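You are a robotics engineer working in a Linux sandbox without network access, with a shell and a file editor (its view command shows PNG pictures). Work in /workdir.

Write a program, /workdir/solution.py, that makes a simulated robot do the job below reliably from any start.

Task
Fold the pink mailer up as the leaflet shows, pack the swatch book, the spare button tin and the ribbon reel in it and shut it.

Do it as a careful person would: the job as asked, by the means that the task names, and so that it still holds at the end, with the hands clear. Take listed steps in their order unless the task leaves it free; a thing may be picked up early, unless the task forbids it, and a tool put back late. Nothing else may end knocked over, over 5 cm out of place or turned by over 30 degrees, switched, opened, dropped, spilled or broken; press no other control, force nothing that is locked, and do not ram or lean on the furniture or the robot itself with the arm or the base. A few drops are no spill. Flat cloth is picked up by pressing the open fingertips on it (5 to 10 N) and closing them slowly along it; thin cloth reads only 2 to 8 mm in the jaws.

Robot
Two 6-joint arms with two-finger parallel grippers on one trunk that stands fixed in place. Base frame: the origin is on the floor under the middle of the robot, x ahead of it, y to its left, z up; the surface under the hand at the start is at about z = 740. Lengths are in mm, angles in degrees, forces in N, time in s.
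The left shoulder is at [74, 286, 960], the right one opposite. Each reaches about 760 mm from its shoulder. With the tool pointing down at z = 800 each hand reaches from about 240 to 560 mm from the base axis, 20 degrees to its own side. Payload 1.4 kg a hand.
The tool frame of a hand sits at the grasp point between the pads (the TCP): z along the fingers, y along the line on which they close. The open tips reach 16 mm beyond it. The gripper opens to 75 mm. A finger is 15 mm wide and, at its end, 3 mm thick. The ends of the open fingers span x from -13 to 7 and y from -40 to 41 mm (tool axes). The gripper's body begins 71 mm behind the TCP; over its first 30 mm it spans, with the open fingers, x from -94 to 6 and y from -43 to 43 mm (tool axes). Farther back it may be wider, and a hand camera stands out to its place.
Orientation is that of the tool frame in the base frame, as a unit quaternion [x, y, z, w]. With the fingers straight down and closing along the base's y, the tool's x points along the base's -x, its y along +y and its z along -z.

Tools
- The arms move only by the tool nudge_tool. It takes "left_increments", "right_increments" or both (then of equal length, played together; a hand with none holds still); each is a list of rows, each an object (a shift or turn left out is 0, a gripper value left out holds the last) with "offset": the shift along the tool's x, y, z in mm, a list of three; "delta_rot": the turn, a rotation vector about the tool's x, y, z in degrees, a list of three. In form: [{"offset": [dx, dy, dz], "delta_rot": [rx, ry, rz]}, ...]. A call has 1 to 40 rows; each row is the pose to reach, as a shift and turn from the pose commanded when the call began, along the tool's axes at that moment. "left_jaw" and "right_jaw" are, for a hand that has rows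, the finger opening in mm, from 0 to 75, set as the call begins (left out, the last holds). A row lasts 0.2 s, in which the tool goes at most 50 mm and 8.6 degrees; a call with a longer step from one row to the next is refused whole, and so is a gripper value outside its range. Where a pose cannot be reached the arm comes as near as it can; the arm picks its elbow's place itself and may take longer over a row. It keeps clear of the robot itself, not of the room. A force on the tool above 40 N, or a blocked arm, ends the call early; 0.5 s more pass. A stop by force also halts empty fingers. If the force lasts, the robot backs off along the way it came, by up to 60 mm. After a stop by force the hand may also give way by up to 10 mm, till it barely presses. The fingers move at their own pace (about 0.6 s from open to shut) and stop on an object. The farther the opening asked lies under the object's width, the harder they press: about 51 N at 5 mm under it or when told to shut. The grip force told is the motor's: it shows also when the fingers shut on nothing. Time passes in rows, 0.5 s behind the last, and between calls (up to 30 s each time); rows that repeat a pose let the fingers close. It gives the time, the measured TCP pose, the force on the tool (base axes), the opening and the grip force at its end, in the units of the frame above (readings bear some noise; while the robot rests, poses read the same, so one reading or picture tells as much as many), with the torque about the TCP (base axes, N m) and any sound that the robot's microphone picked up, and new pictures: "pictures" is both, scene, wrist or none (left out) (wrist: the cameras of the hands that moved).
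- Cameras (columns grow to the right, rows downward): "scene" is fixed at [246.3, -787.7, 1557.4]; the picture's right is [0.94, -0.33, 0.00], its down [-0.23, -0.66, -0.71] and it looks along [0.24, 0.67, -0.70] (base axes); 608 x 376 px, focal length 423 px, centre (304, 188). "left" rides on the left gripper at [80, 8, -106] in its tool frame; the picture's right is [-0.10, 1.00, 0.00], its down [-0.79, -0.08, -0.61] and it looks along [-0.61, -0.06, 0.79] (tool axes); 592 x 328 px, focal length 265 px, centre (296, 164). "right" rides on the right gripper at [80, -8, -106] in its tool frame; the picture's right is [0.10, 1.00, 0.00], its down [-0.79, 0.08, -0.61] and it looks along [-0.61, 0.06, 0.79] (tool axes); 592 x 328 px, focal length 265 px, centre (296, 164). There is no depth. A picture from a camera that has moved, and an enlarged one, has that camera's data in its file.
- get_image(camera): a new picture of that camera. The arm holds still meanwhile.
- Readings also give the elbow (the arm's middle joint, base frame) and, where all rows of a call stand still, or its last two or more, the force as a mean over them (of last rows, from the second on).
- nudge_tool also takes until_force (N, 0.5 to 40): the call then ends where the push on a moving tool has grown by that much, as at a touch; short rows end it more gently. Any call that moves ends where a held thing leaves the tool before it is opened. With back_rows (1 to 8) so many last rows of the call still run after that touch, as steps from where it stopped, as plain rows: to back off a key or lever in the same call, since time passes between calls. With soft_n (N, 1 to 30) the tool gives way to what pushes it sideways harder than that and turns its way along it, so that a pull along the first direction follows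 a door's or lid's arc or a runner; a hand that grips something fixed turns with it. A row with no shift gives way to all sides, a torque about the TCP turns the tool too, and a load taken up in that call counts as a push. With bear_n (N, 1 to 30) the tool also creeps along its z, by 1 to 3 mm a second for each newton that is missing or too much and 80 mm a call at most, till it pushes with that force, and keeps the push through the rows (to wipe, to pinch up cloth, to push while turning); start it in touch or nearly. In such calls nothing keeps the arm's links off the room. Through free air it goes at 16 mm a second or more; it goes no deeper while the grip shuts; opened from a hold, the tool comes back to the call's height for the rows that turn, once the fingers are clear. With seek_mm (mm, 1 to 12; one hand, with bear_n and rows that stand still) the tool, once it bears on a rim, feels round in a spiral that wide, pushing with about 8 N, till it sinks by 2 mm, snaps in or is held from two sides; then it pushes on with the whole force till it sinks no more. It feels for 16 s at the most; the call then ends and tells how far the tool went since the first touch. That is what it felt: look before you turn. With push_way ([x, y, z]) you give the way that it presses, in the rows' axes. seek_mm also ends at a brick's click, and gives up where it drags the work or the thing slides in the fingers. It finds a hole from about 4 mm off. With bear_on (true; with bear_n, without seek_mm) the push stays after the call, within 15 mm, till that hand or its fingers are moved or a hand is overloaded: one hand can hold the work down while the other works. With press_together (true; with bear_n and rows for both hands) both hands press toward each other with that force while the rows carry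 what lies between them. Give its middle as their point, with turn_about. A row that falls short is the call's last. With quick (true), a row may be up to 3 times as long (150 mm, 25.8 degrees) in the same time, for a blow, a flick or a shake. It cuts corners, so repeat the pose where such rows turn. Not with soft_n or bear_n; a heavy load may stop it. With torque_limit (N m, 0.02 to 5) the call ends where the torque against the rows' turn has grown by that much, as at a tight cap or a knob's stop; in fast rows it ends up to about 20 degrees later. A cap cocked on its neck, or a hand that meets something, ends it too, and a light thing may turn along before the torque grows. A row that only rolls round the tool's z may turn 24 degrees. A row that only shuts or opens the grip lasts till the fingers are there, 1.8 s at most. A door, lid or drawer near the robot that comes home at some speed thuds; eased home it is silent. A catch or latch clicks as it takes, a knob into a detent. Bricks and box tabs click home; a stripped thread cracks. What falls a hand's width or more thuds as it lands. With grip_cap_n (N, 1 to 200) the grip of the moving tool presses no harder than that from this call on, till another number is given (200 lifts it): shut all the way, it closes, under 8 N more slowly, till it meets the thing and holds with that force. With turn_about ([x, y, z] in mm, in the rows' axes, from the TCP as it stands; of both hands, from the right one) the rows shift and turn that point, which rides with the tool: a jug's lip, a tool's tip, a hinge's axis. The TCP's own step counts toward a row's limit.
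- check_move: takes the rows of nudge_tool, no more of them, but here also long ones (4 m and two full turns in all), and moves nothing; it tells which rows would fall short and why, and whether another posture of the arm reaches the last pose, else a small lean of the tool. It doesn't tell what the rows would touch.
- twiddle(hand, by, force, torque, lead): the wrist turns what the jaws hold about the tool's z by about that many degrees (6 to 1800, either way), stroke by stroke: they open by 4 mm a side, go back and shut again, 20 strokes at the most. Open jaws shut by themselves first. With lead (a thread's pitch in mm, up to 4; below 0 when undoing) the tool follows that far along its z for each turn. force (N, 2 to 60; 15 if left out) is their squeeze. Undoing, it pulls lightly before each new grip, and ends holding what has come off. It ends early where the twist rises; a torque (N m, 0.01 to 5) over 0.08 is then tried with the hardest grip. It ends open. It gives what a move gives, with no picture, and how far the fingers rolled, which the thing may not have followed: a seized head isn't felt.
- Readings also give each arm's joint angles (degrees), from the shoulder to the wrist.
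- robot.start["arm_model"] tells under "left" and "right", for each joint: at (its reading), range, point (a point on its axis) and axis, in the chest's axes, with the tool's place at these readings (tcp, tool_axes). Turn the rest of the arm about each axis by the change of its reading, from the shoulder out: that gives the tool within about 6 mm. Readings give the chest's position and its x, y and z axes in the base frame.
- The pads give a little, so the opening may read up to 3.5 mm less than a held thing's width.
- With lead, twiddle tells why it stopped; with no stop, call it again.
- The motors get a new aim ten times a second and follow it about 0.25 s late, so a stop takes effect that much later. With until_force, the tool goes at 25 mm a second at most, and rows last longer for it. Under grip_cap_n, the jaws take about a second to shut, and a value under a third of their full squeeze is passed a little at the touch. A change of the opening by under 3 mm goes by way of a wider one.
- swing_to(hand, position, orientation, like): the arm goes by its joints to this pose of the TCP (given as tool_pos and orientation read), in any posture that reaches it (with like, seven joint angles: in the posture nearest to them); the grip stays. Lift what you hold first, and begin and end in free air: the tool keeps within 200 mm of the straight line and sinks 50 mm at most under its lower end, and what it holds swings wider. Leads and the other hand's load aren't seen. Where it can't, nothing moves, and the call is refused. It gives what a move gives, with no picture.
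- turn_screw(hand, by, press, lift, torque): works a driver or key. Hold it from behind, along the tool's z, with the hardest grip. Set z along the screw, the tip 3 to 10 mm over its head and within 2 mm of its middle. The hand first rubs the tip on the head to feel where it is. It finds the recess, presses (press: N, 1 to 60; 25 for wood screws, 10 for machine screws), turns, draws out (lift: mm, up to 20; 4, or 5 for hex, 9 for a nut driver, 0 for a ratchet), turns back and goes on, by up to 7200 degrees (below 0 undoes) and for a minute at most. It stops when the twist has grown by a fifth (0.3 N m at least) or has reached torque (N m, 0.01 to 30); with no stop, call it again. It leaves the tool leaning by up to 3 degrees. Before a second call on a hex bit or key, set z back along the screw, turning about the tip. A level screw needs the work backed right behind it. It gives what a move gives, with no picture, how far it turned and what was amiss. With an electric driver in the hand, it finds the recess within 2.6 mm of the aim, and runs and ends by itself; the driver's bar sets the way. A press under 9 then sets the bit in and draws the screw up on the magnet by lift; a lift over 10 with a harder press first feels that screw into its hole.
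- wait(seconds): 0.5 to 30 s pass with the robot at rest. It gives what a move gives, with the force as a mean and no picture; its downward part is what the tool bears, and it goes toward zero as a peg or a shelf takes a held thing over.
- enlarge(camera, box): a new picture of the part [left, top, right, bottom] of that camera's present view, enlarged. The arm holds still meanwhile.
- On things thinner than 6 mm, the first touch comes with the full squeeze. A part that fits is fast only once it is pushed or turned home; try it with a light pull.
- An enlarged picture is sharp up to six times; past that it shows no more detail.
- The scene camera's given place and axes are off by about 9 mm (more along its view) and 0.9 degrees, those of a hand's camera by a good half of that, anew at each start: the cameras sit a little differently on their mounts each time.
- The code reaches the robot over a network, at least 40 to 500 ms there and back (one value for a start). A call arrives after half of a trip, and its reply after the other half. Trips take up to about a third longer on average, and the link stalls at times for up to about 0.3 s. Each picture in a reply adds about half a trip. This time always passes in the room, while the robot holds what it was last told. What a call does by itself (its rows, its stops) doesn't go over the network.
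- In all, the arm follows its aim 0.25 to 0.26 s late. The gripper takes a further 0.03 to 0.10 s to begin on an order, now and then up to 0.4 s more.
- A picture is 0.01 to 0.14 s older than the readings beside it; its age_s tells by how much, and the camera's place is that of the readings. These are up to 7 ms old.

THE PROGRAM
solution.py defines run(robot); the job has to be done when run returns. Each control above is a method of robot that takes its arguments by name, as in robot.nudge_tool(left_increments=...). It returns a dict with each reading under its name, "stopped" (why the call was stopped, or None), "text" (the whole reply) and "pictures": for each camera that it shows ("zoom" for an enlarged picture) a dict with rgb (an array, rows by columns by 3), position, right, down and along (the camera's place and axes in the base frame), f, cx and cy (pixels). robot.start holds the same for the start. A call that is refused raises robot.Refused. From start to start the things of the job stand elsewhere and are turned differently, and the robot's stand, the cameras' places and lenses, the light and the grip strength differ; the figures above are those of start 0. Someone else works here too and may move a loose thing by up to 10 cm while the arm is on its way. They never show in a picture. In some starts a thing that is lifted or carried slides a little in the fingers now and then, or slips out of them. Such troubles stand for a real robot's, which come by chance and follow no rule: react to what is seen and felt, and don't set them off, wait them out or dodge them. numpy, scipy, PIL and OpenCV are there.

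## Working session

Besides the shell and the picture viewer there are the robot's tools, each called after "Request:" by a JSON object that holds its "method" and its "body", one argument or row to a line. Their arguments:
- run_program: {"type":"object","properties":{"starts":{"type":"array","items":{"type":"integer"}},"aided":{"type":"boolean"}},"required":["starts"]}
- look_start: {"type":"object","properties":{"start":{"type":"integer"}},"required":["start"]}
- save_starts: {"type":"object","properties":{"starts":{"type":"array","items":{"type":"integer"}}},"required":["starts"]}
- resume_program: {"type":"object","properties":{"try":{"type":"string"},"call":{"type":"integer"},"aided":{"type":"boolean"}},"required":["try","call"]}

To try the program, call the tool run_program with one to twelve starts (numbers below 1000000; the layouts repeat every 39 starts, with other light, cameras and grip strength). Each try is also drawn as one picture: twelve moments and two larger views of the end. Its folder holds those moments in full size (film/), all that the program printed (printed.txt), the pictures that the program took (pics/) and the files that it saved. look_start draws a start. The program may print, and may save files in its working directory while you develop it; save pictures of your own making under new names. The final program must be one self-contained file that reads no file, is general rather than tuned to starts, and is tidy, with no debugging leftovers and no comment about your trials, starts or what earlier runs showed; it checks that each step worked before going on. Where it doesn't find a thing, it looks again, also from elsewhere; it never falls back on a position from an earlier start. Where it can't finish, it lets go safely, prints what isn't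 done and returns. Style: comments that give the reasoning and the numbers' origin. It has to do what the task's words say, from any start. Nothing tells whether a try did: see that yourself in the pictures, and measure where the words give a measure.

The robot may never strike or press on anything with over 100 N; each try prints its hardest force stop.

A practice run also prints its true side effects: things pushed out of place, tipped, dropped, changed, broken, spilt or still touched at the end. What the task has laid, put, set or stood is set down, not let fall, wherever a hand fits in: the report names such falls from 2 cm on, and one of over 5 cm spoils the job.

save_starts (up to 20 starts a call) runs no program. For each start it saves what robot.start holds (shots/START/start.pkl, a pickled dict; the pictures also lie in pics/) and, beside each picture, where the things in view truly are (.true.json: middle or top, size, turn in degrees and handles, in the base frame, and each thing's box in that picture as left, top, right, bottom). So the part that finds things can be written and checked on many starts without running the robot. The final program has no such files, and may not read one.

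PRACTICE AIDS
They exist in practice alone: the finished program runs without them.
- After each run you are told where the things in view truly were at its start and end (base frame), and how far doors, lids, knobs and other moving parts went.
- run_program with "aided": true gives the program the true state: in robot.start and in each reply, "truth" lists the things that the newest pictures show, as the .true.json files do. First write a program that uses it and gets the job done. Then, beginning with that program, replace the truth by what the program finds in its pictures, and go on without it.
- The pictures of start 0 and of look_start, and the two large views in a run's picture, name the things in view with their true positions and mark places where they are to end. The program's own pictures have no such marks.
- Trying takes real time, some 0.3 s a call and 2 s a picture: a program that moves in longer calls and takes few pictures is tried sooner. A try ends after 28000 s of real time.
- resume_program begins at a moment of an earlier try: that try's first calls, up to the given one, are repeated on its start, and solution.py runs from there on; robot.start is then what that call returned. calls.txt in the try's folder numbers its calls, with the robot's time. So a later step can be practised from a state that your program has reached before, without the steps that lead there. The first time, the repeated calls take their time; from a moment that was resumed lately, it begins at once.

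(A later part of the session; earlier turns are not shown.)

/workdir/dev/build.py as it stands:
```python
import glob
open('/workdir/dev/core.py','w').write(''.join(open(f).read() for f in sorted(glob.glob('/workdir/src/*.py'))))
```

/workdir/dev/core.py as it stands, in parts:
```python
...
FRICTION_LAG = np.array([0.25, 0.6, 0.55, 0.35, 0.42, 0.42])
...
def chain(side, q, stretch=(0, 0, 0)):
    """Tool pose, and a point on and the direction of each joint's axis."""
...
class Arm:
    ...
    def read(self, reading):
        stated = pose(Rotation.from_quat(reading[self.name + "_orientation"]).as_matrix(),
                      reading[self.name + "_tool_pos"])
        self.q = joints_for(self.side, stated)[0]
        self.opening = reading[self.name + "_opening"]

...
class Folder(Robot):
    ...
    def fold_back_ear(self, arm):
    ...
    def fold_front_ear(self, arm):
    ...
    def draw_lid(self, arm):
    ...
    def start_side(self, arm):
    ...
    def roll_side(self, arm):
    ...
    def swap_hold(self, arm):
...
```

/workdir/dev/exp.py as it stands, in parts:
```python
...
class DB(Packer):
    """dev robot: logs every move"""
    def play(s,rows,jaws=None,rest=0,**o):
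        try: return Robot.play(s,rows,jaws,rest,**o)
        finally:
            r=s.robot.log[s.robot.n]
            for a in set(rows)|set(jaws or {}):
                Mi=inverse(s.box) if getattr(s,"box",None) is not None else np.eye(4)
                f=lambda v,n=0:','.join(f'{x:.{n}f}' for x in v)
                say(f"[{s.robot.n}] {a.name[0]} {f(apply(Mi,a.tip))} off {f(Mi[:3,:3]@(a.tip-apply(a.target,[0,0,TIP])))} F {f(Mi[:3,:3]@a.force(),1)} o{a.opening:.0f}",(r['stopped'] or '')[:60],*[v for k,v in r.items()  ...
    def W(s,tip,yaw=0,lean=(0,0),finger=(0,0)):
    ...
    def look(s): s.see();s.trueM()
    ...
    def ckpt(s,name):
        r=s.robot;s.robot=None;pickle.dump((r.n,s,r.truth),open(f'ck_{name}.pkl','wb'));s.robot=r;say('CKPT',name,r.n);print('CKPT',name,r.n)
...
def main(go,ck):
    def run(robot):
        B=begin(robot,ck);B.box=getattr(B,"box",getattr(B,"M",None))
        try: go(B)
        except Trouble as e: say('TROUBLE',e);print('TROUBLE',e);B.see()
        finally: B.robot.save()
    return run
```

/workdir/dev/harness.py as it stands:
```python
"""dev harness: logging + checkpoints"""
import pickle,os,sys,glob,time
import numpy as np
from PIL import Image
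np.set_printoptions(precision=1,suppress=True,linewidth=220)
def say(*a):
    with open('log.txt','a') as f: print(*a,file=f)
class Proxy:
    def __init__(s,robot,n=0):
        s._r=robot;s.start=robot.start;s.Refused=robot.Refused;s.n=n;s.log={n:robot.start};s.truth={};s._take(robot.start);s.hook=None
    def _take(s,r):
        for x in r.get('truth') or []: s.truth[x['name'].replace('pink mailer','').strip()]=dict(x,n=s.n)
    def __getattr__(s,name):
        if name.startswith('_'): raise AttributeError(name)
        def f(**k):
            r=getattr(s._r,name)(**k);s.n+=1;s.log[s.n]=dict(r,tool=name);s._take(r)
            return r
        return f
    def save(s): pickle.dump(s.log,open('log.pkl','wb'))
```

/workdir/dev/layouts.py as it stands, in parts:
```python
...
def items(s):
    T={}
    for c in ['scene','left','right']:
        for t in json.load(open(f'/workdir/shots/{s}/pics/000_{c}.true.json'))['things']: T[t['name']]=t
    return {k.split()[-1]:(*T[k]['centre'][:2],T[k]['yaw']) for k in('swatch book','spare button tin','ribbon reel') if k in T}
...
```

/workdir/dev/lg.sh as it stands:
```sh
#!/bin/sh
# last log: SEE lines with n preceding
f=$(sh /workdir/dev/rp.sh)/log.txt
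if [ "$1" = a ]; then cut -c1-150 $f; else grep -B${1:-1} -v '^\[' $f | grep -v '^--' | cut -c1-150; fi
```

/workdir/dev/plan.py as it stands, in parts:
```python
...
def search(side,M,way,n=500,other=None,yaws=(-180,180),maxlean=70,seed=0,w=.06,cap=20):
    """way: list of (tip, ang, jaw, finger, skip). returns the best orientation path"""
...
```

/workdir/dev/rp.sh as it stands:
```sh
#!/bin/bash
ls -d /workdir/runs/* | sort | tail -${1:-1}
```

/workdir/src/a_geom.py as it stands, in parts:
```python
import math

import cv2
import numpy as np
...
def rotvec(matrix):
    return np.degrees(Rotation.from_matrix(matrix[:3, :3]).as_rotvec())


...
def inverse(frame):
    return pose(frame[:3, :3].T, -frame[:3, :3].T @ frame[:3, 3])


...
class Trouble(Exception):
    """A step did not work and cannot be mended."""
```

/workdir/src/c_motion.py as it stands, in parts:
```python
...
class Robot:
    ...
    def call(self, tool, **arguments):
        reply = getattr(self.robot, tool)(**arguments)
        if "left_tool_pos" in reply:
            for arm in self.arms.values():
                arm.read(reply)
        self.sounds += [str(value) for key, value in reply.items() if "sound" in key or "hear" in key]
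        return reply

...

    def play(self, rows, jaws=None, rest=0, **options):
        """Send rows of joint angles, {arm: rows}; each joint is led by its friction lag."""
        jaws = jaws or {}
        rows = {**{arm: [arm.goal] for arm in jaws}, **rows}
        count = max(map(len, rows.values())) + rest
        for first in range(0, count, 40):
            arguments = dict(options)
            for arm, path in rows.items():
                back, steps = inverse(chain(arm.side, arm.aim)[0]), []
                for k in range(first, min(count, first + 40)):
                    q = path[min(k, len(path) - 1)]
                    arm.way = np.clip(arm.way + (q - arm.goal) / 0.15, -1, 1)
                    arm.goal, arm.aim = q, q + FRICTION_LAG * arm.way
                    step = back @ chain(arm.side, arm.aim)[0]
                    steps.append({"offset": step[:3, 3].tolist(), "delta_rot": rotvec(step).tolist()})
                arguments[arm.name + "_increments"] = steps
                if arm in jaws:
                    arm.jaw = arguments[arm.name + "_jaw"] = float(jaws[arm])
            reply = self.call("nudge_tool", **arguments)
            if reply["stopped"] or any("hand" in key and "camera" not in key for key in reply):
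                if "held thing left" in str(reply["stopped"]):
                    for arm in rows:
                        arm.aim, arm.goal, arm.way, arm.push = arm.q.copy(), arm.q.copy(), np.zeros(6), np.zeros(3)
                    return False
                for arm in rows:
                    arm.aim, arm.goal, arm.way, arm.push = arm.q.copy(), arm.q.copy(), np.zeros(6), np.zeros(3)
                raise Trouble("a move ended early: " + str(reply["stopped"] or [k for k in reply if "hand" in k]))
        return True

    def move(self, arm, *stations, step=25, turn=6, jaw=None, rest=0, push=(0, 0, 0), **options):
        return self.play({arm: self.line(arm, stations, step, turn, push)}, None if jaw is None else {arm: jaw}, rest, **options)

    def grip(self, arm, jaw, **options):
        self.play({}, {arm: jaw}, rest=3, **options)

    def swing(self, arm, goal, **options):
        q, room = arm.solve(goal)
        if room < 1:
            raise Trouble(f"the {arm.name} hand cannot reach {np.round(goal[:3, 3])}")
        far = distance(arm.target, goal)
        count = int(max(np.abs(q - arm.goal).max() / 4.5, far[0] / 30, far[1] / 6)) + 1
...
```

Request:
{"method": "resume_program", "body": {
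  "try": "045_start16",
  "call": 173,
  "aided": true
}}

```text
start 16: the program ran to its end; ended at 664 s after 158 calls; force stops 0; side effects: mailer front is still touched; picture: runs/056_start16/film.png
truly, at the start (base frame, mm): pink mailer middle [399.0, 109.0, 741.0], turned -14.0 degrees; swatch book middle [300.0, 452.0, 748.0], turned 52.0 degrees; pink mailer inside top [400.0, 113.0, 743.0], turned -14.0 degrees; spare button tin middle [408.0, -145.0, 748.0], turned -2.0 degrees; ribbon reel middle [335.0, -71.0, 748.0], turned -163.0 degrees; pink mailer left front ear middle [264.0, 49.0, 741.0], turned to -0.0 degrees (shut 90.0, open 0.0); pink mailer front wall middle [376.0, 19.0, 741.0], turned to 0.0 degrees (shut 90.0, open 0.0); pink mailer left back ear middle [309.0, 226.0, 741.0], turned to 0.0 degrees (shut 90.0, open 0.0); pink mailer left lid wing middle [338.0, 314.0, 741.0], turned to 0.0 degrees (shut 90.0, open 0.0); pink mailer left outer wall middle [273.0, 141.0, 741.0], turned to -0.0 degrees (shut 90.0, open 0.0); pink mailer left wall top middle [234.0, 151.0, 741.0], turned to 0.0 degrees (shut 90.0, open 0.0); pink mailer back wall middle [421.0, 200.0, 741.0], turned to -0.0 degrees (shut 90.0, open 0.0); pink mailer left inner wall middle [196.0, 161.0, 741.0], turned to 0.0 degrees (shut 90.0, open 0.0); pink mailer lid middle [444.0, 288.0, 741.0], turned to -0.0 degrees (shut 90.0, open 0.0); pink mailer right front ear middle [488.0, -8.0, 741.0], turned to -0.0 degrees (shut 90.0, open 0.0); pink mailer tuck flap middle [465.0, 373.0, 741.0], turned to -0.0 degrees (shut 90.0, open 0.0)
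truly, at the end (base frame, mm): pink mailer middle [377.0, -2.0, 742.0], turned -90.0 degrees; swatch book middle [261.0, 500.0, 748.0], turned 60.0 degrees; pink mailer inside top [381.0, -2.0, 743.0], turned -90.0 degrees; spare button tin middle [287.0, -399.0, 748.0], turned 44.0 degrees; ribbon reel middle [359.0, -421.0, 748.0], turned -163.0 degrees; pink mailer left front ear middle [346.0, 88.0, 777.0], turned to 89.5 degrees (shut 90.0, open 0.0); pink mailer front wall middle [320.0, -2.0, 778.0], turned to 90.1 degrees (shut 90.0, open 0.0); pink mailer left wall top middle [377.0, 88.0, 815.0], turned to 81.6 degrees (shut 90.0, open 0.0); pink mailer left inner wall middle [377.0, 84.0, 780.0], turned to 97.8 degrees (shut 90.0, open 0.0); pink mailer left outer wall middle [377.0, 91.0, 778.0], turned to 89.7 degrees (shut 90.0, open 0.0); pink mailer right lid wing middle [447.0, -111.0, 868.0], turned to -0.0 degrees (shut 90.0, open 0.0); pink mailer left back ear middle [412.0, 88.0, 779.0], turned to 89.5 degrees (shut 90.0, open 0.0); pink mailer lid middle [448.0, -2.0, 869.0], turned to 0.8 degrees (shut 90.0, open 0.0); pink mailer right front ear middle [345.0, -96.0, 777.0], turned to 79.8 degrees (shut 90.0, open 0.0); pink mailer right back ear middle [412.0, -91.0, 779.0], turned to 91.2 degrees (shut 90.0, open 0.0); pink mailer tuck flap middle [457.0, -2.0, 956.0], turned to -0.5 degrees (shut 90.0, open 0.0)
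truly, parts that move: pink mailer left front ear turns from 90 (shut) to 0 (open) degrees: -0 at the start, -10.6 to 170.4 on the way, 89.5 at the end; pink mailer front wall turns from 90 (shut) to 0 (open) degrees: 0 at the start, 0 to 91.6 on the way, 90.1 at the end; pink mailer left back ear turns from 90 (shut) to 0 (open) degrees: 0 at the start, -11.2 to 172 on the way, 89.5 at the end; pink mailer left lid wing turns from 90 (shut) to 0 (open) degrees: 0 at the start, 0 to 5 on the way, 1.4 at the end; pink mailer left outer wall turns from 90 (shut) to 0 (open) degrees: -0 at the start, -0 to 90.3 on the way, 89.7 at the end; pink mailer left wall top turns from 90 (shut) to 0 (open) degrees: 0 at the start, 0 to 92.3 on the way, 81.6 at the end; pink mailer back wall turns from 90 (shut) to 0 (open) degrees: -0 at the start, -0 to 92.4 on the way, 83.2 at the end; pink mailer left inner wall turns from 90 (shut) to 0 (open) degrees: 0 at the start, 0 to 109.1 on the way, 97.8 at the end
CKPT swap1 203
CKPT swap2 268
CKPT tray 331
```

```bash
cd /workdir; sh dev/lg.sh a | grep -v '^\[' ; grep click $(sh dev/rp.sh)/log.txt
```

```text
   SEE 181: box 379 3 742 -89.0 0 LfrontE=-11 front=90 LbackE=-8 back=70 lid=-1 RfrontE=-11
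   SEE 189: box 379 3 741 -89.0 0 LfrontE=-10 back=47 RbackE=172
   SEE 193: box 379 4 742 -89.0 0 back=63 RfrontE=172 RbackE=92
   SEE 203: box 379 3 741 -90.0 0 RfrontE=91 RbackE=91
CKPT swap1 203
   SEE 211: box 379 3 741 -90.0 0 LbackE=172 back=45 lid=0
   SEE 215: box 380 3 741 -90.0 0 LfrontE=170 LbackE=91 back=62
   SEE 223: box 378 -2 742 -90.0 0 LfrontE=89 Louter=46 Ltop=9 back=63 Linner=8
   SEE 226: box 378 -2 741 -90.0 0 Ltop=1 Linner=1
   SEE 227: box 378 -2 741 -90.0 0
   SEE 230: box 378 -2 743 -90.0 2 front=92 Lwing=5 back=92 lid=2
   SEE 232: box 378 -2 742 -90.0 0 front=90 Lwing=2 back=84
   SEE 237: box 378 -2 741 -90.0 0 LfrontE=90 Louter=89 Ltop=5 back=83 Linner=4
   SEE 239: box 378 -2 741 -90.0 0 Louter=90 Ltop=40 Linner=14 lid=1
   SEE 241: box 378 -2 741 -90.0 0 LfrontE=89 Louter=84 Ltop=87 Linner=12
   SEE 244: box 378 -2 741 -90.0 0 LfrontE=90 Louter=89 Ltop=88 back=84 Linner=47
   SEE 246: box 378 -2 741 -90.0 0 LfrontE=89 LbackE=89 Ltop=90 Linner=61
   SEE 248: box 378 -2 741 -90.0 0 LfrontE=90 LbackE=90 Lwing=1 Louter=90 Ltop=92 Linner=66
   SEE 250: box 378 -2 742 -90.0 0 Ltop=82 Linner=86
   SEE 255: box 378 -2 741 -90.0 0 back=83 Linner=98
   SEE 259: box 378 -2 741 -90.0 0
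   SEE 268: box 382 -2 742 -90.0 1
CKPT swap2 268
   SEE 275: box 377 -2 742 -90.0 0
   SEE 278: box 377 -2 742 -90.0 0
   SEE 279: box 377 -2 742 -90.0 0
   SEE 284: box 377 -2 742 -90.0 0
   SEE 286: box 377 -2 742 -90.0 0 tuck=-1
   SEE 288: box 377 -2 742 -90.0 0
   SEE 291: box 377 -2 742 -90.0 0
   SEE 293: box 377 -2 742 -90.0 0
   SEE 295: box 377 -2 742 -90.0 0
   SEE 297: box 377 -2 742 -90.0 0
   SEE 302: box 377 -2 742 -90.0 0 RfrontE=82
   SEE 310: box 377 -2 742 -90.0 0 RfrontE=80
   SEE 318: box 377 -2 742 -90.0 0
   SEE 326: box 377 -2 742 -90.0 0
   SEE 331: box 377 -2 742 -90.0 0 tuck=0
CKPT tray 331
```

```bash
cd /workdir; sed -n '/^\[260/,/SEE 279/p' runs/056_start16/log.txt | cut -c1-120; grep -c click runs/056_start16/log.txt; python3 -c "
import pickle
L=pickle.load(open('runs/056_start16/log.pkl','rb'))
print([(n,k,v) for n,r in L.items() for k,v in r.items() if isinstance(v,str) and 'click' in v and k!='text'])"; python3 dev/show.py -s 0.7 -c 3 56 268-279:zoom
```

```text
[260] l -111,-70,129 off -1,-0,-1 F 0.0,-0.2,1.0 o24 
[261] l -51,-55,94 off -3,1,-1 F 0.7,-0.0,-0.4 o45 
[262] l -51,-55,49 off -3,1,-1 F 1.0,0.1,-0.7 o45 
[263] l -51,-56,49 off -3,1,-1 F 0.6,-0.0,-0.1 o2 
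[264] r 50,-50,53 off 6,4,3 F -3.0,0.0,-3.3 o2 
[265] r 15,-27,88 off -29,27,38 F -2.7,1.2,-11.8 o45 
[266] r 108,-50,155 off -22,20,25 F 0.2,-1.0,-11.8 o45 
[267] l -52,-53,47 off -1,8,-0 F -0.1,-0.7,-9.2 o2 
   SEE 268: box 382 -2 742 -90.0 1
CKPT swap2 268
[269] r 233,10,21 off -42,38,9 F 28.1,-14.5,7.8 o0 
[270] l -54,-64,76 off -5,-3,-6 F -0.2,-0.0,2.3 o2 
[271] r 187,9,25 off -39,37,17 F 30.0,-18.3,3.4 o0 
[272] l -52,-61,49 off -3,-0,-1 F 0.4,0.1,0.7 o2 
[273] l -54,-61,47 off -2,4,-0 F 0.3,-0.2,-10.5 o2 
[274] r 144,4,134 off -27,26,30 F 18.4,-15.5,-10.5 o0 
   SEE 275: box 377 -2 742 -90.0 0
[276] r 232,14,54 off -35,35,11 F 26.7,-22.4,4.5 o0 
[277] r 248,-8,139 off -22,27,9 F 8.7,-6.6,-1.9 o0 
   SEE 278: box 377 -2 742 -90.0 0
   SEE 279: box 377 -2 742 -90.0 0
0
[(254, 'heard', 'click, click')]
['268 zoom', '275 zoom', '278 zoom', '279 zoom']
```

View /workdir/dev/a.png

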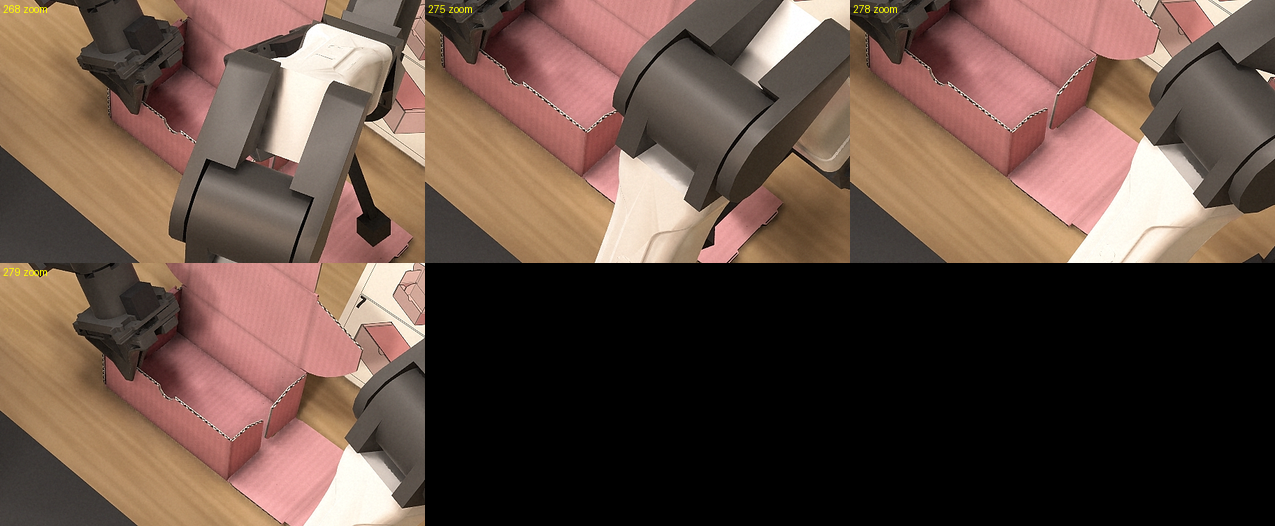

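```bash
cd /workdir; python3 -c "
import pickle
L=pickle.load(open('runs/056_start16/log.pkl','rb'))
base=set(L[261])
for n in range(260,267):
  r=L[n];print(n,r['tool'],r['right_tool_pos'],r['right_orientation'],r['right_wrist_force'],r['right_opening'],{k:v for k,v in r.items() if k not in base})
print(L[264]['text'][-300:])
"; sed -n '/^\[197/,/^\[202/p' runs/056_start16/log.txt; grep -n ' 26[2-5]' runs/056_start16/calls.txt | cut -c1-300 | head
```

```text
260 nudge_tool [311.8, -48.3, 811.9] [-0.66, 0.686, 0.212, 0.221] [0.3, -1.0, 0.9] 2.5 {}
261 nudge_tool [311.8, -48.3, 811.9] [-0.66, 0.686, 0.212, 0.221] [-0.2, -0.1, 0.7] 2.5 {}
262 nudge_tool [311.8, -48.3, 811.9] [-0.66, 0.686, 0.212, 0.221] [-0.8, -0.8, 1.0] 2.5 {}
263 nudge_tool [312.1, -48.4, 811.9] [-0.66, 0.686, 0.211, 0.222] [0.8, -1.6, -0.1] 2.5 {'left_mean force': [0.18, 0.76, 2.86], 'right_mean force': [0.66, -0.64, 0.37]}
264 nudge_tool [317.2, -48.9, 816.8] [-0.658, 0.686, 0.207, 0.231] [0.5, -2.9, -8.1] 2.5 {"right joints allow a turn about the tool's z of": [170.0, -70.0]}
265 nudge_tool [338.7, -16.9, 852.6] [0.659, -0.645, -0.23, -0.31] [0.2, 0.3, -0.9] 45.4 {'left_mean force': [0.58, 0.35, 0.73], 'right_mean force': [0.22, -0.34, -1.72], "right joints allow a turn about the tool's z of": [170.0, -70.0]}
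266 nudge_tool [319.0, -116.6, 916.4] [-0.531, 0.747, 0.285, 0.281] [0.5, -0.2, -0.1] 45.4 {"right joints allow a turn about the tool's z of": [170.0, -80.0]}
_opening: 2.5
right_grasp_force: 54.3
right_joint angles: [37.0, 16.5, 0.0, 129.4, 8.4, 63.8, -44.5]
right_elbow: [136.1, -243.0, 1212.9]
right joints allow a turn about the tool's z of: [170.0, -70.0]
chest position: [-0.2, 0.1, 960.0]
chest axes: [[1.0, 0.0, 0.0], [0.0, 1.0, 0.0], [0.0, 0.0, 1.0]]
[197] r 49,-58,50 off 1,-2,-0 F 0.2,0.1,1.0 o45 
[198] r 50,-56,49 off 2,1,-1 F 0.4,-0.5,1.5 o2 
[199] l -48,-56,49 off -2,0,-1 F -0.2,-0.2,0.9 o2 
[200] l -48,-56,49 off -2,0,-1 F -0.2,-0.2,0.9 o45 
[201] l -129,-71,131 off 1,-1,1 F -0.5,-0.1,0.6 o45 
[202] r 51,-59,47 off -1,3,-1 F 1.2,-0.5,-8.4 o2 
```

```bash
cd /workdir; python3 - <<'E'
p='src/c_motion.py';s=open(p).read()
a=s.index("    def play(");b=s.index("    def move(")
s=s[:a]+'''    def play(self, rows, jaws=None, rest=0, **options):
        """Send rows of joint angles, {arm: rows}; each joint is led by its friction lag."""
        jaws = jaws or {}
        rows = {**{arm: [arm.goal] for arm in jaws}, **rows}
        count = max(map(len, rows.values())) + rest
        rows = {arm: path + path[-1:] * (count - len(path)) for arm, path in rows.items()}
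        resumed = 0
        while any(rows.values()):
            arguments = dict(options)
            for arm, path in rows.items():
                back, steps = inverse(chain(arm.side, arm.aim)[0]), []
                for q in path[:40]:
                    arm.way = np.clip(arm.way + (q - arm.goal) / 0.15, -1, 1)
                    arm.goal, arm.aim = q, q + FRICTION_LAG * arm.way
                    step = back @ chain(arm.side, arm.aim)[0]
                    steps.append({"offset": step[:3, 3].tolist(), "delta_rot": rotvec(step).tolist()})
                arguments[arm.name + "_increments"] = steps
                if arm in jaws:
                    arm.jaw = arguments[arm.name + "_jaw"] = float(jaws[arm])
            reply = self.call("nudge_tool", **arguments)
            stop = reply["stopped"] or next((key for key in reply if "out of reach" in key), None)
            if not stop:
                rows = {arm: path[40:] for arm, path in rows.items()}
                continue
            # A stop makes the measured poses of both arms their commanded ones.
            row = re.search(r"row (\\d+)", stop)
            done = int(row.group(1)) - 1 if row else 0
            rows = {arm: rows[arm][min(done, len(rows[arm]) - 1):] if arm in rows else [arm.goal]
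                    for arm in self.arms.values()}
            for arm in rows:
                arm.aim, arm.goal, arm.way = arm.q.copy(), arm.q.copy(), np.zeros(6)
            resumed += 1
            if "held thing left" not in stop or resumed > 4:
                for arm in rows:
                    arm.push = np.zeros(3)
                raise Trouble("a move ended early: " + stop)
            # Card that snaps away from the fingers reads as a lost hold: go on, the caller checks what it holds.
            count = max(map(len, rows.values()))
            rows = {arm: list(np.linspace(arm.q, path[0], 5)[1:]) + path + path[-1:] * (count - len(path))
                    for arm, path in rows.items()}

'''+s[b:]
s=s.replace("        return self.play({arm: self.line","        self.play({arm: self.line")
s=s.replace('if "sound" in key or "hear" in key]','if key == "heard"]')
open(p,'w').write(s)
p='src/a_geom.py';s=open(p).read();s=s.replace("import math\n","import math\nimport re\n");open(p,'w').write(s)
p='dev/exp.py';s=open(p).read();s=s.replace("if 'sound' in k]","if k=='heard']");open(p,'w').write(s)
E
python3 dev/build.py; grep -rho "[a-z]* hand out of reach[^\"']*" runs/*/printed.txt runs/*/log.txt 2>/dev/null | sort | uniq -c | head -3; cat > solution.py <<'E'
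import sys
sys.path.insert(0,'/workdir/dev')
from exp import *
def go(B):
    right=B.right;left=B.left
    B.fold_back_ear(left);B.fold_front_ear(left);B.start_side(left);B.look();B.draw_lid(left);B.roll_side(left);B.swap_hold(left);B.ckpt("swap2");B.start_side(right);B.look();B.roll_side(right);B.ckpt("tray")
run=main(go,(56,'swap1'))
E
```

```text
      4 left hand out of reach, approached as far as the arm can
      5 right hand out of reach, approached as far as the arm can
```

Request:
{"method": "resume_program", "body": {
  "try": "056_start16",
  "call": 203,
  "aided": true
}}

```text
start 16: the program ran to its end; ended at 622 s after 104 calls; force stops 0; side effects: mailer front is still touched; picture: runs/057_start16/film.png
truly, at the start (base frame, mm): pink mailer middle [399.0, 109.0, 741.0], turned -14.0 degrees; swatch book middle [300.0, 452.0, 748.0], turned 52.0 degrees; pink mailer inside top [400.0, 113.0, 743.0], turned -14.0 degrees; spare button tin middle [408.0, -145.0, 748.0], turned -2.0 degrees; ribbon reel middle [335.0, -71.0, 748.0], turned -163.0 degrees; pink mailer left front ear middle [264.0, 49.0, 741.0], turned to -0.0 degrees (shut 90.0, open 0.0); pink mailer front wall middle [376.0, 19.0, 741.0], turned to 0.0 degrees (shut 90.0, open 0.0); pink mailer left back ear middle [309.0, 226.0, 741.0], turned to 0.0 degrees (shut 90.0, open 0.0); pink mailer left lid wing middle [338.0, 314.0, 741.0], turned to 0.0 degrees (shut 90.0, open 0.0); pink mailer left outer wall middle [273.0, 141.0, 741.0], turned to -0.0 degrees (shut 90.0, open 0.0); pink mailer left wall top middle [234.0, 151.0, 741.0], turned to 0.0 degrees (shut 90.0, open 0.0); pink mailer back wall middle [421.0, 200.0, 741.0], turned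 to -0.0 degrees (shut 90.0, open 0.0); pink mailer left inner wall middle [196.0, 161.0, 741.0], turned to 0.0 degrees (shut 90.0, open 0.0); pink mailer lid middle [444.0, 288.0, 741.0], turned to -0.0 degrees (shut 90.0, open 0.0); pink mailer right front ear middle [488.0, -8.0, 741.0], turned to -0.0 degrees (shut 90.0, open 0.0); pink mailer tuck flap middle [465.0, 373.0, 741.0], turned to -0.0 degrees (shut 90.0, open 0.0)
truly, at the end (base frame, mm): pink mailer middle [374.0, -1.0, 742.0], turned -90.0 degrees; swatch book middle [261.0, 500.0, 748.0], turned 60.0 degrees; pink mailer inside top [378.0, -1.0, 743.0], turned -90.0 degrees; spare button tin middle [287.0, -399.0, 748.0], turned 44.0 degrees; ribbon reel middle [359.0, -421.0, 748.0], turned -163.0 degrees; pink mailer left front ear middle [343.0, 89.0, 777.0], turned to 89.5 degrees (shut 90.0, open 0.0); pink mailer right wall top middle [374.0, -91.0, 815.0], turned to 80.3 degrees (shut 90.0, open 0.0); pink mailer front wall middle [318.0, -1.0, 778.0], turned to 90.1 degrees (shut 90.0, open 0.0); pink mailer left wall top middle [374.0, 90.0, 815.0], turned to 82.9 degrees (shut 90.0, open 0.0); pink mailer left inner wall middle [374.0, 86.0, 779.0], turned to 96.5 degrees (shut 90.0, open 0.0); pink mailer left outer wall middle [374.0, 93.0, 778.0], turned to 89.7 degrees (shut 90.0, open 0.0); pink mailer right front ear middle [343.0, -91.0, 777.0], turned to 89.5 degrees (shut 90.0, open 0.0); pink mailer right inner wall middle [374.0, -87.0, 780.0], turned to 99.1 degrees (shut 90.0, open 0.0); pink mailer right outer wall middle [374.0, -94.0, 778.0], turned to 89.7 degrees (shut 90.0, open 0.0); pink mailer right lid wing middle [442.0, -110.0, 869.0], turned to 0.0 degrees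 (shut 90.0, open 0.0); pink mailer left back ear middle [409.0, 89.0, 779.0], turned to 89.5 degrees (shut 90.0, open 0.0)
truly, parts that move: pink mailer left front ear turns from 90 (shut) to 0 (open) degrees: -0 at the start, -10.6 to 171.3 on the way, 89.5 at the end; pink mailer front wall turns from 90 (shut) to 0 (open) degrees: 0 at the start, 0 to 91.6 on the way, 90.1 at the end; pink mailer left back ear turns from 90 (shut) to 0 (open) degrees: 0 at the start, -11.1 to 172 on the way, 89.5 at the end; pink mailer left lid wing turns from 90 (shut) to 0 (open) degrees: 0 at the start, 0 to 4.7 on the way, 1.4 at the end; pink mailer left outer wall turns from 90 (shut) to 0 (open) degrees: -0 at the start, -0 to 90.3 on the way, 89.7 at the end; pink mailer left wall top turns from 90 (shut) to 0 (open) degrees: 0 at the start, 0 to 96.2 on the way, 82.9 at the end; pink mailer back wall turns from 90 (shut) to 0 (open) degrees: -0 at the start, -0 to 92.4 on the way, 83.5 at the end; pink mailer left inner wall turns from 90 (shut) to 0 (open) degrees: 0 at the start, 0 to 109.9 on the way, 96.5 at the end
CKPT swap2 269
CKPT tray 307
```

```bash
cd /workdir; sh dev/lg.sh a | grep -v '^\[' | tail -22; grep click $(sh dev/rp.sh)/log.txt
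```

```text
   SEE 241: box 377 -2 741 -90.0 0 Louter=84 Ltop=88 Linner=12
   SEE 244: box 377 -2 741 -90.0 0 LbackE=94 Louter=90 Ltop=92 Linner=40
   SEE 246: box 377 -2 741 -90.0 0 LbackE=92 Ltop=93 back=85 Linner=51
   SEE 248: box 377 -2 741 -90.0 0 LbackE=91 Ltop=96 back=86 Linner=63
   SEE 250: box 377 -2 742 -90.0 0 Lwing=1 Ltop=82 back=84 Linner=85
   SEE 256: box 378 -1 741 -90.0 0 front=89 LbackE=90 Ltop=83 Linner=97
   SEE 260: box 378 -1 741 -90.0 0 front=90 Linner=96
   SEE 269: box 378 -1 741 -90.0 0
CKPT swap2 269
   SEE 276: box 374 0 742 -90.0 0 Router=46 Rtop=8 Rinner=8
   SEE 279: box 374 0 742 -90.0 0 Rinner=1
   SEE 280: box 374 0 742 -90.0 0
   SEE 285: box 374 0 742 -90.0 0 RfrontE=90 Router=89 Rtop=5 Rinner=4
   SEE 287: box 374 0 742 -90.0 0 Router=90 Rtop=42 Rinner=13
   SEE 289: box 374 0 742 -90.0 0 RbackE=92 Router=87 Rtop=86 Rinner=19
   SEE 292: box 374 0 742 -90.0 0 RbackE=89 Router=89 Rtop=93 Rinner=44
   SEE 294: box 374 0 742 -90.0 0 RfrontE=91 Rtop=94 Rinner=56
   SEE 296: box 374 0 742 -90.0 0 RfrontE=90 RbackE=90 Rinner=67
   SEE 298: box 374 0 742 -90.0 0 RbackE=91 Router=90 Rtop=78 Rinner=91
   SEE 303: box 374 -1 741 -90.0 0 RbackE=90 Rtop=80 Rinner=100
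   SEE 307: box 374 -1 742 -90.0 0 Rinner=99
CKPT tray 307
[255] l -91,-22,23 off 1,2,4 F 0.2,0.2,-10.7 o9  click, click
[302] r 90,-28,31 off -1,-5,5 F -0.7,1.7,-10.4 o9  click, click
```

```bash
cd /workdir; ls src dev; wc -l src/*.py; cat src/d_blank.py
```

```text
dev:
__pycache__
a.png
build.py
cal1.pkl
cal1.py
cal2.py
core.py
dry.py
err.py
exp.py
expcal.py
fric.py
geom.py
gn.py
harness.py
layouts.py
lg.sh
lib0.py
model0.py
mont.py
over.py
plan.py
rect.png
rect.py
rect2.py
rp.sh
sheet.py
sheet0.png
sheet18.png
sheet27.png
sheet36.png
sheet9.png
show.py
t1.py
t2.py
tipfit.py
tips.py
tmpl.py
truebox.py
viz.py

src:
a_geom.py
b_arm.py
c_motion.py
d_blank.py
f_ops.py
g_items.py
   76 src/a_geom.py
  171 src/b_arm.py
  117 src/c_motion.py
   62 src/d_blank.py
  344 src/f_ops.py
   73 src/g_items.py
  843 total


# ---------------------------------------------------------------- the mailer

# The mailer's frame: origin in the middle of the floor's card, x to the right wall, y to the lid, z up.
# All measures are those of the die-cut blank, in mm.
TABLE = 740
CARD = 2.8
HALF_X, HALF_Y, HEIGHT = 93.2, 56.5, 73


class Panel:
    def __init__(self, parent, pivot, axis, outline):
        self.parent = parent
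        self.pivot, self.axis = np.array([*pivot, 0.]), np.array([*axis, 0.])
        self.outline = np.array(outline, float)     # counter-clockwise, as it lies in the flat blank


def make_panels():
    def mirrored(half):
        return half + [(-x, y) for x, y in half[::-1]]

    panels = {
        "floor": Panel(None, (0, 0), (0, 0), mirrored([(93.2, -56.5), (93.2, 56.5)])),
        "front": Panel("floor", (0, -56.5), (-1, 0),
                       mirrored([(0.1, -118.3), (7.8, -121.5), (11, -129.3), (90.7, -129.3), (90.7, -56.5)])),
        "back": Panel("floor", (0, 56.5), (1, 0), mirrored([(90.6, 56.5), (90.6, 129.6)])),
        "lid": Panel("back", (0, 129.6), (1, 0), mirrored([(83, 129.6), (83, 239.2)])),
        "tuck": Panel("lid", (0, 239.2), (1, 0), mirrored(
            [(77.7, 239.2), (77.7, 283.5), (76, 291.8), (71.3, 299), (64.2, 303.9), (55.8, 305.6)])),
    }
    ear = [(90, 59.8), (138.9, 59.8), (142.9, 63.8), (142.9, 111.5), (117.5, 125.7), (90, 127.4)]
    for end, sign in (("R", 1), ("L", -1)):
        for name, parent, outline in (
                ("back ear", "back", ear),
                ("front ear", "front", [(x, -y) for x, y in ear[::-1]]),
                ("outer", "floor", [(93.2, -56.3), (98.2, -57.9), (166.4, -57.9), (166.4, 57.9), (98.2, 57.9),
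                                    (93.2, 56.3)]),
                ("top", "outer " + end, [(166.4, -53.9), (173.2, -53.9), (173.2, 53.9), (166.4, 53.9)]),
                ("inner", "top " + end, [(173.2, -53.9), (245, -50.6), (245, 50.6), (173.2, 53.9)]),
                ("wing", "lid", [(82, 132.2), (92.3, 133.6), (103.4, 137.6), (115.9, 145.4), (132.5, 161.1),
                                 (146.4, 178.5), (146.4, 210), (82, 232.8)])):
            panels[f"{name} {end}"] = Panel(parent, (sign * outline[0][0], 0), (0, -sign),
                                            [(sign * x, y) for x, y in outline][::sign])
    return panels


PANELS = make_panels()
HINGES = [name for name in PANELS if name != "floor"]


def panel_frames(angles):
    """For each panel the map from its place in the flat blank to its place when folded by these angles."""
    frames = {"floor": np.eye(4)}
    for name in HINGES:
        panel = PANELS[name]
        frames[name] = frames[panel.parent] @ turn_about(panel.pivot, panel.axis * angles.get(name, 0))
    return frames


def box_pose(x, y, yaw):
    return pose(rot([0, 0, yaw]), [x, y, TABLE + CARD / 2])
```

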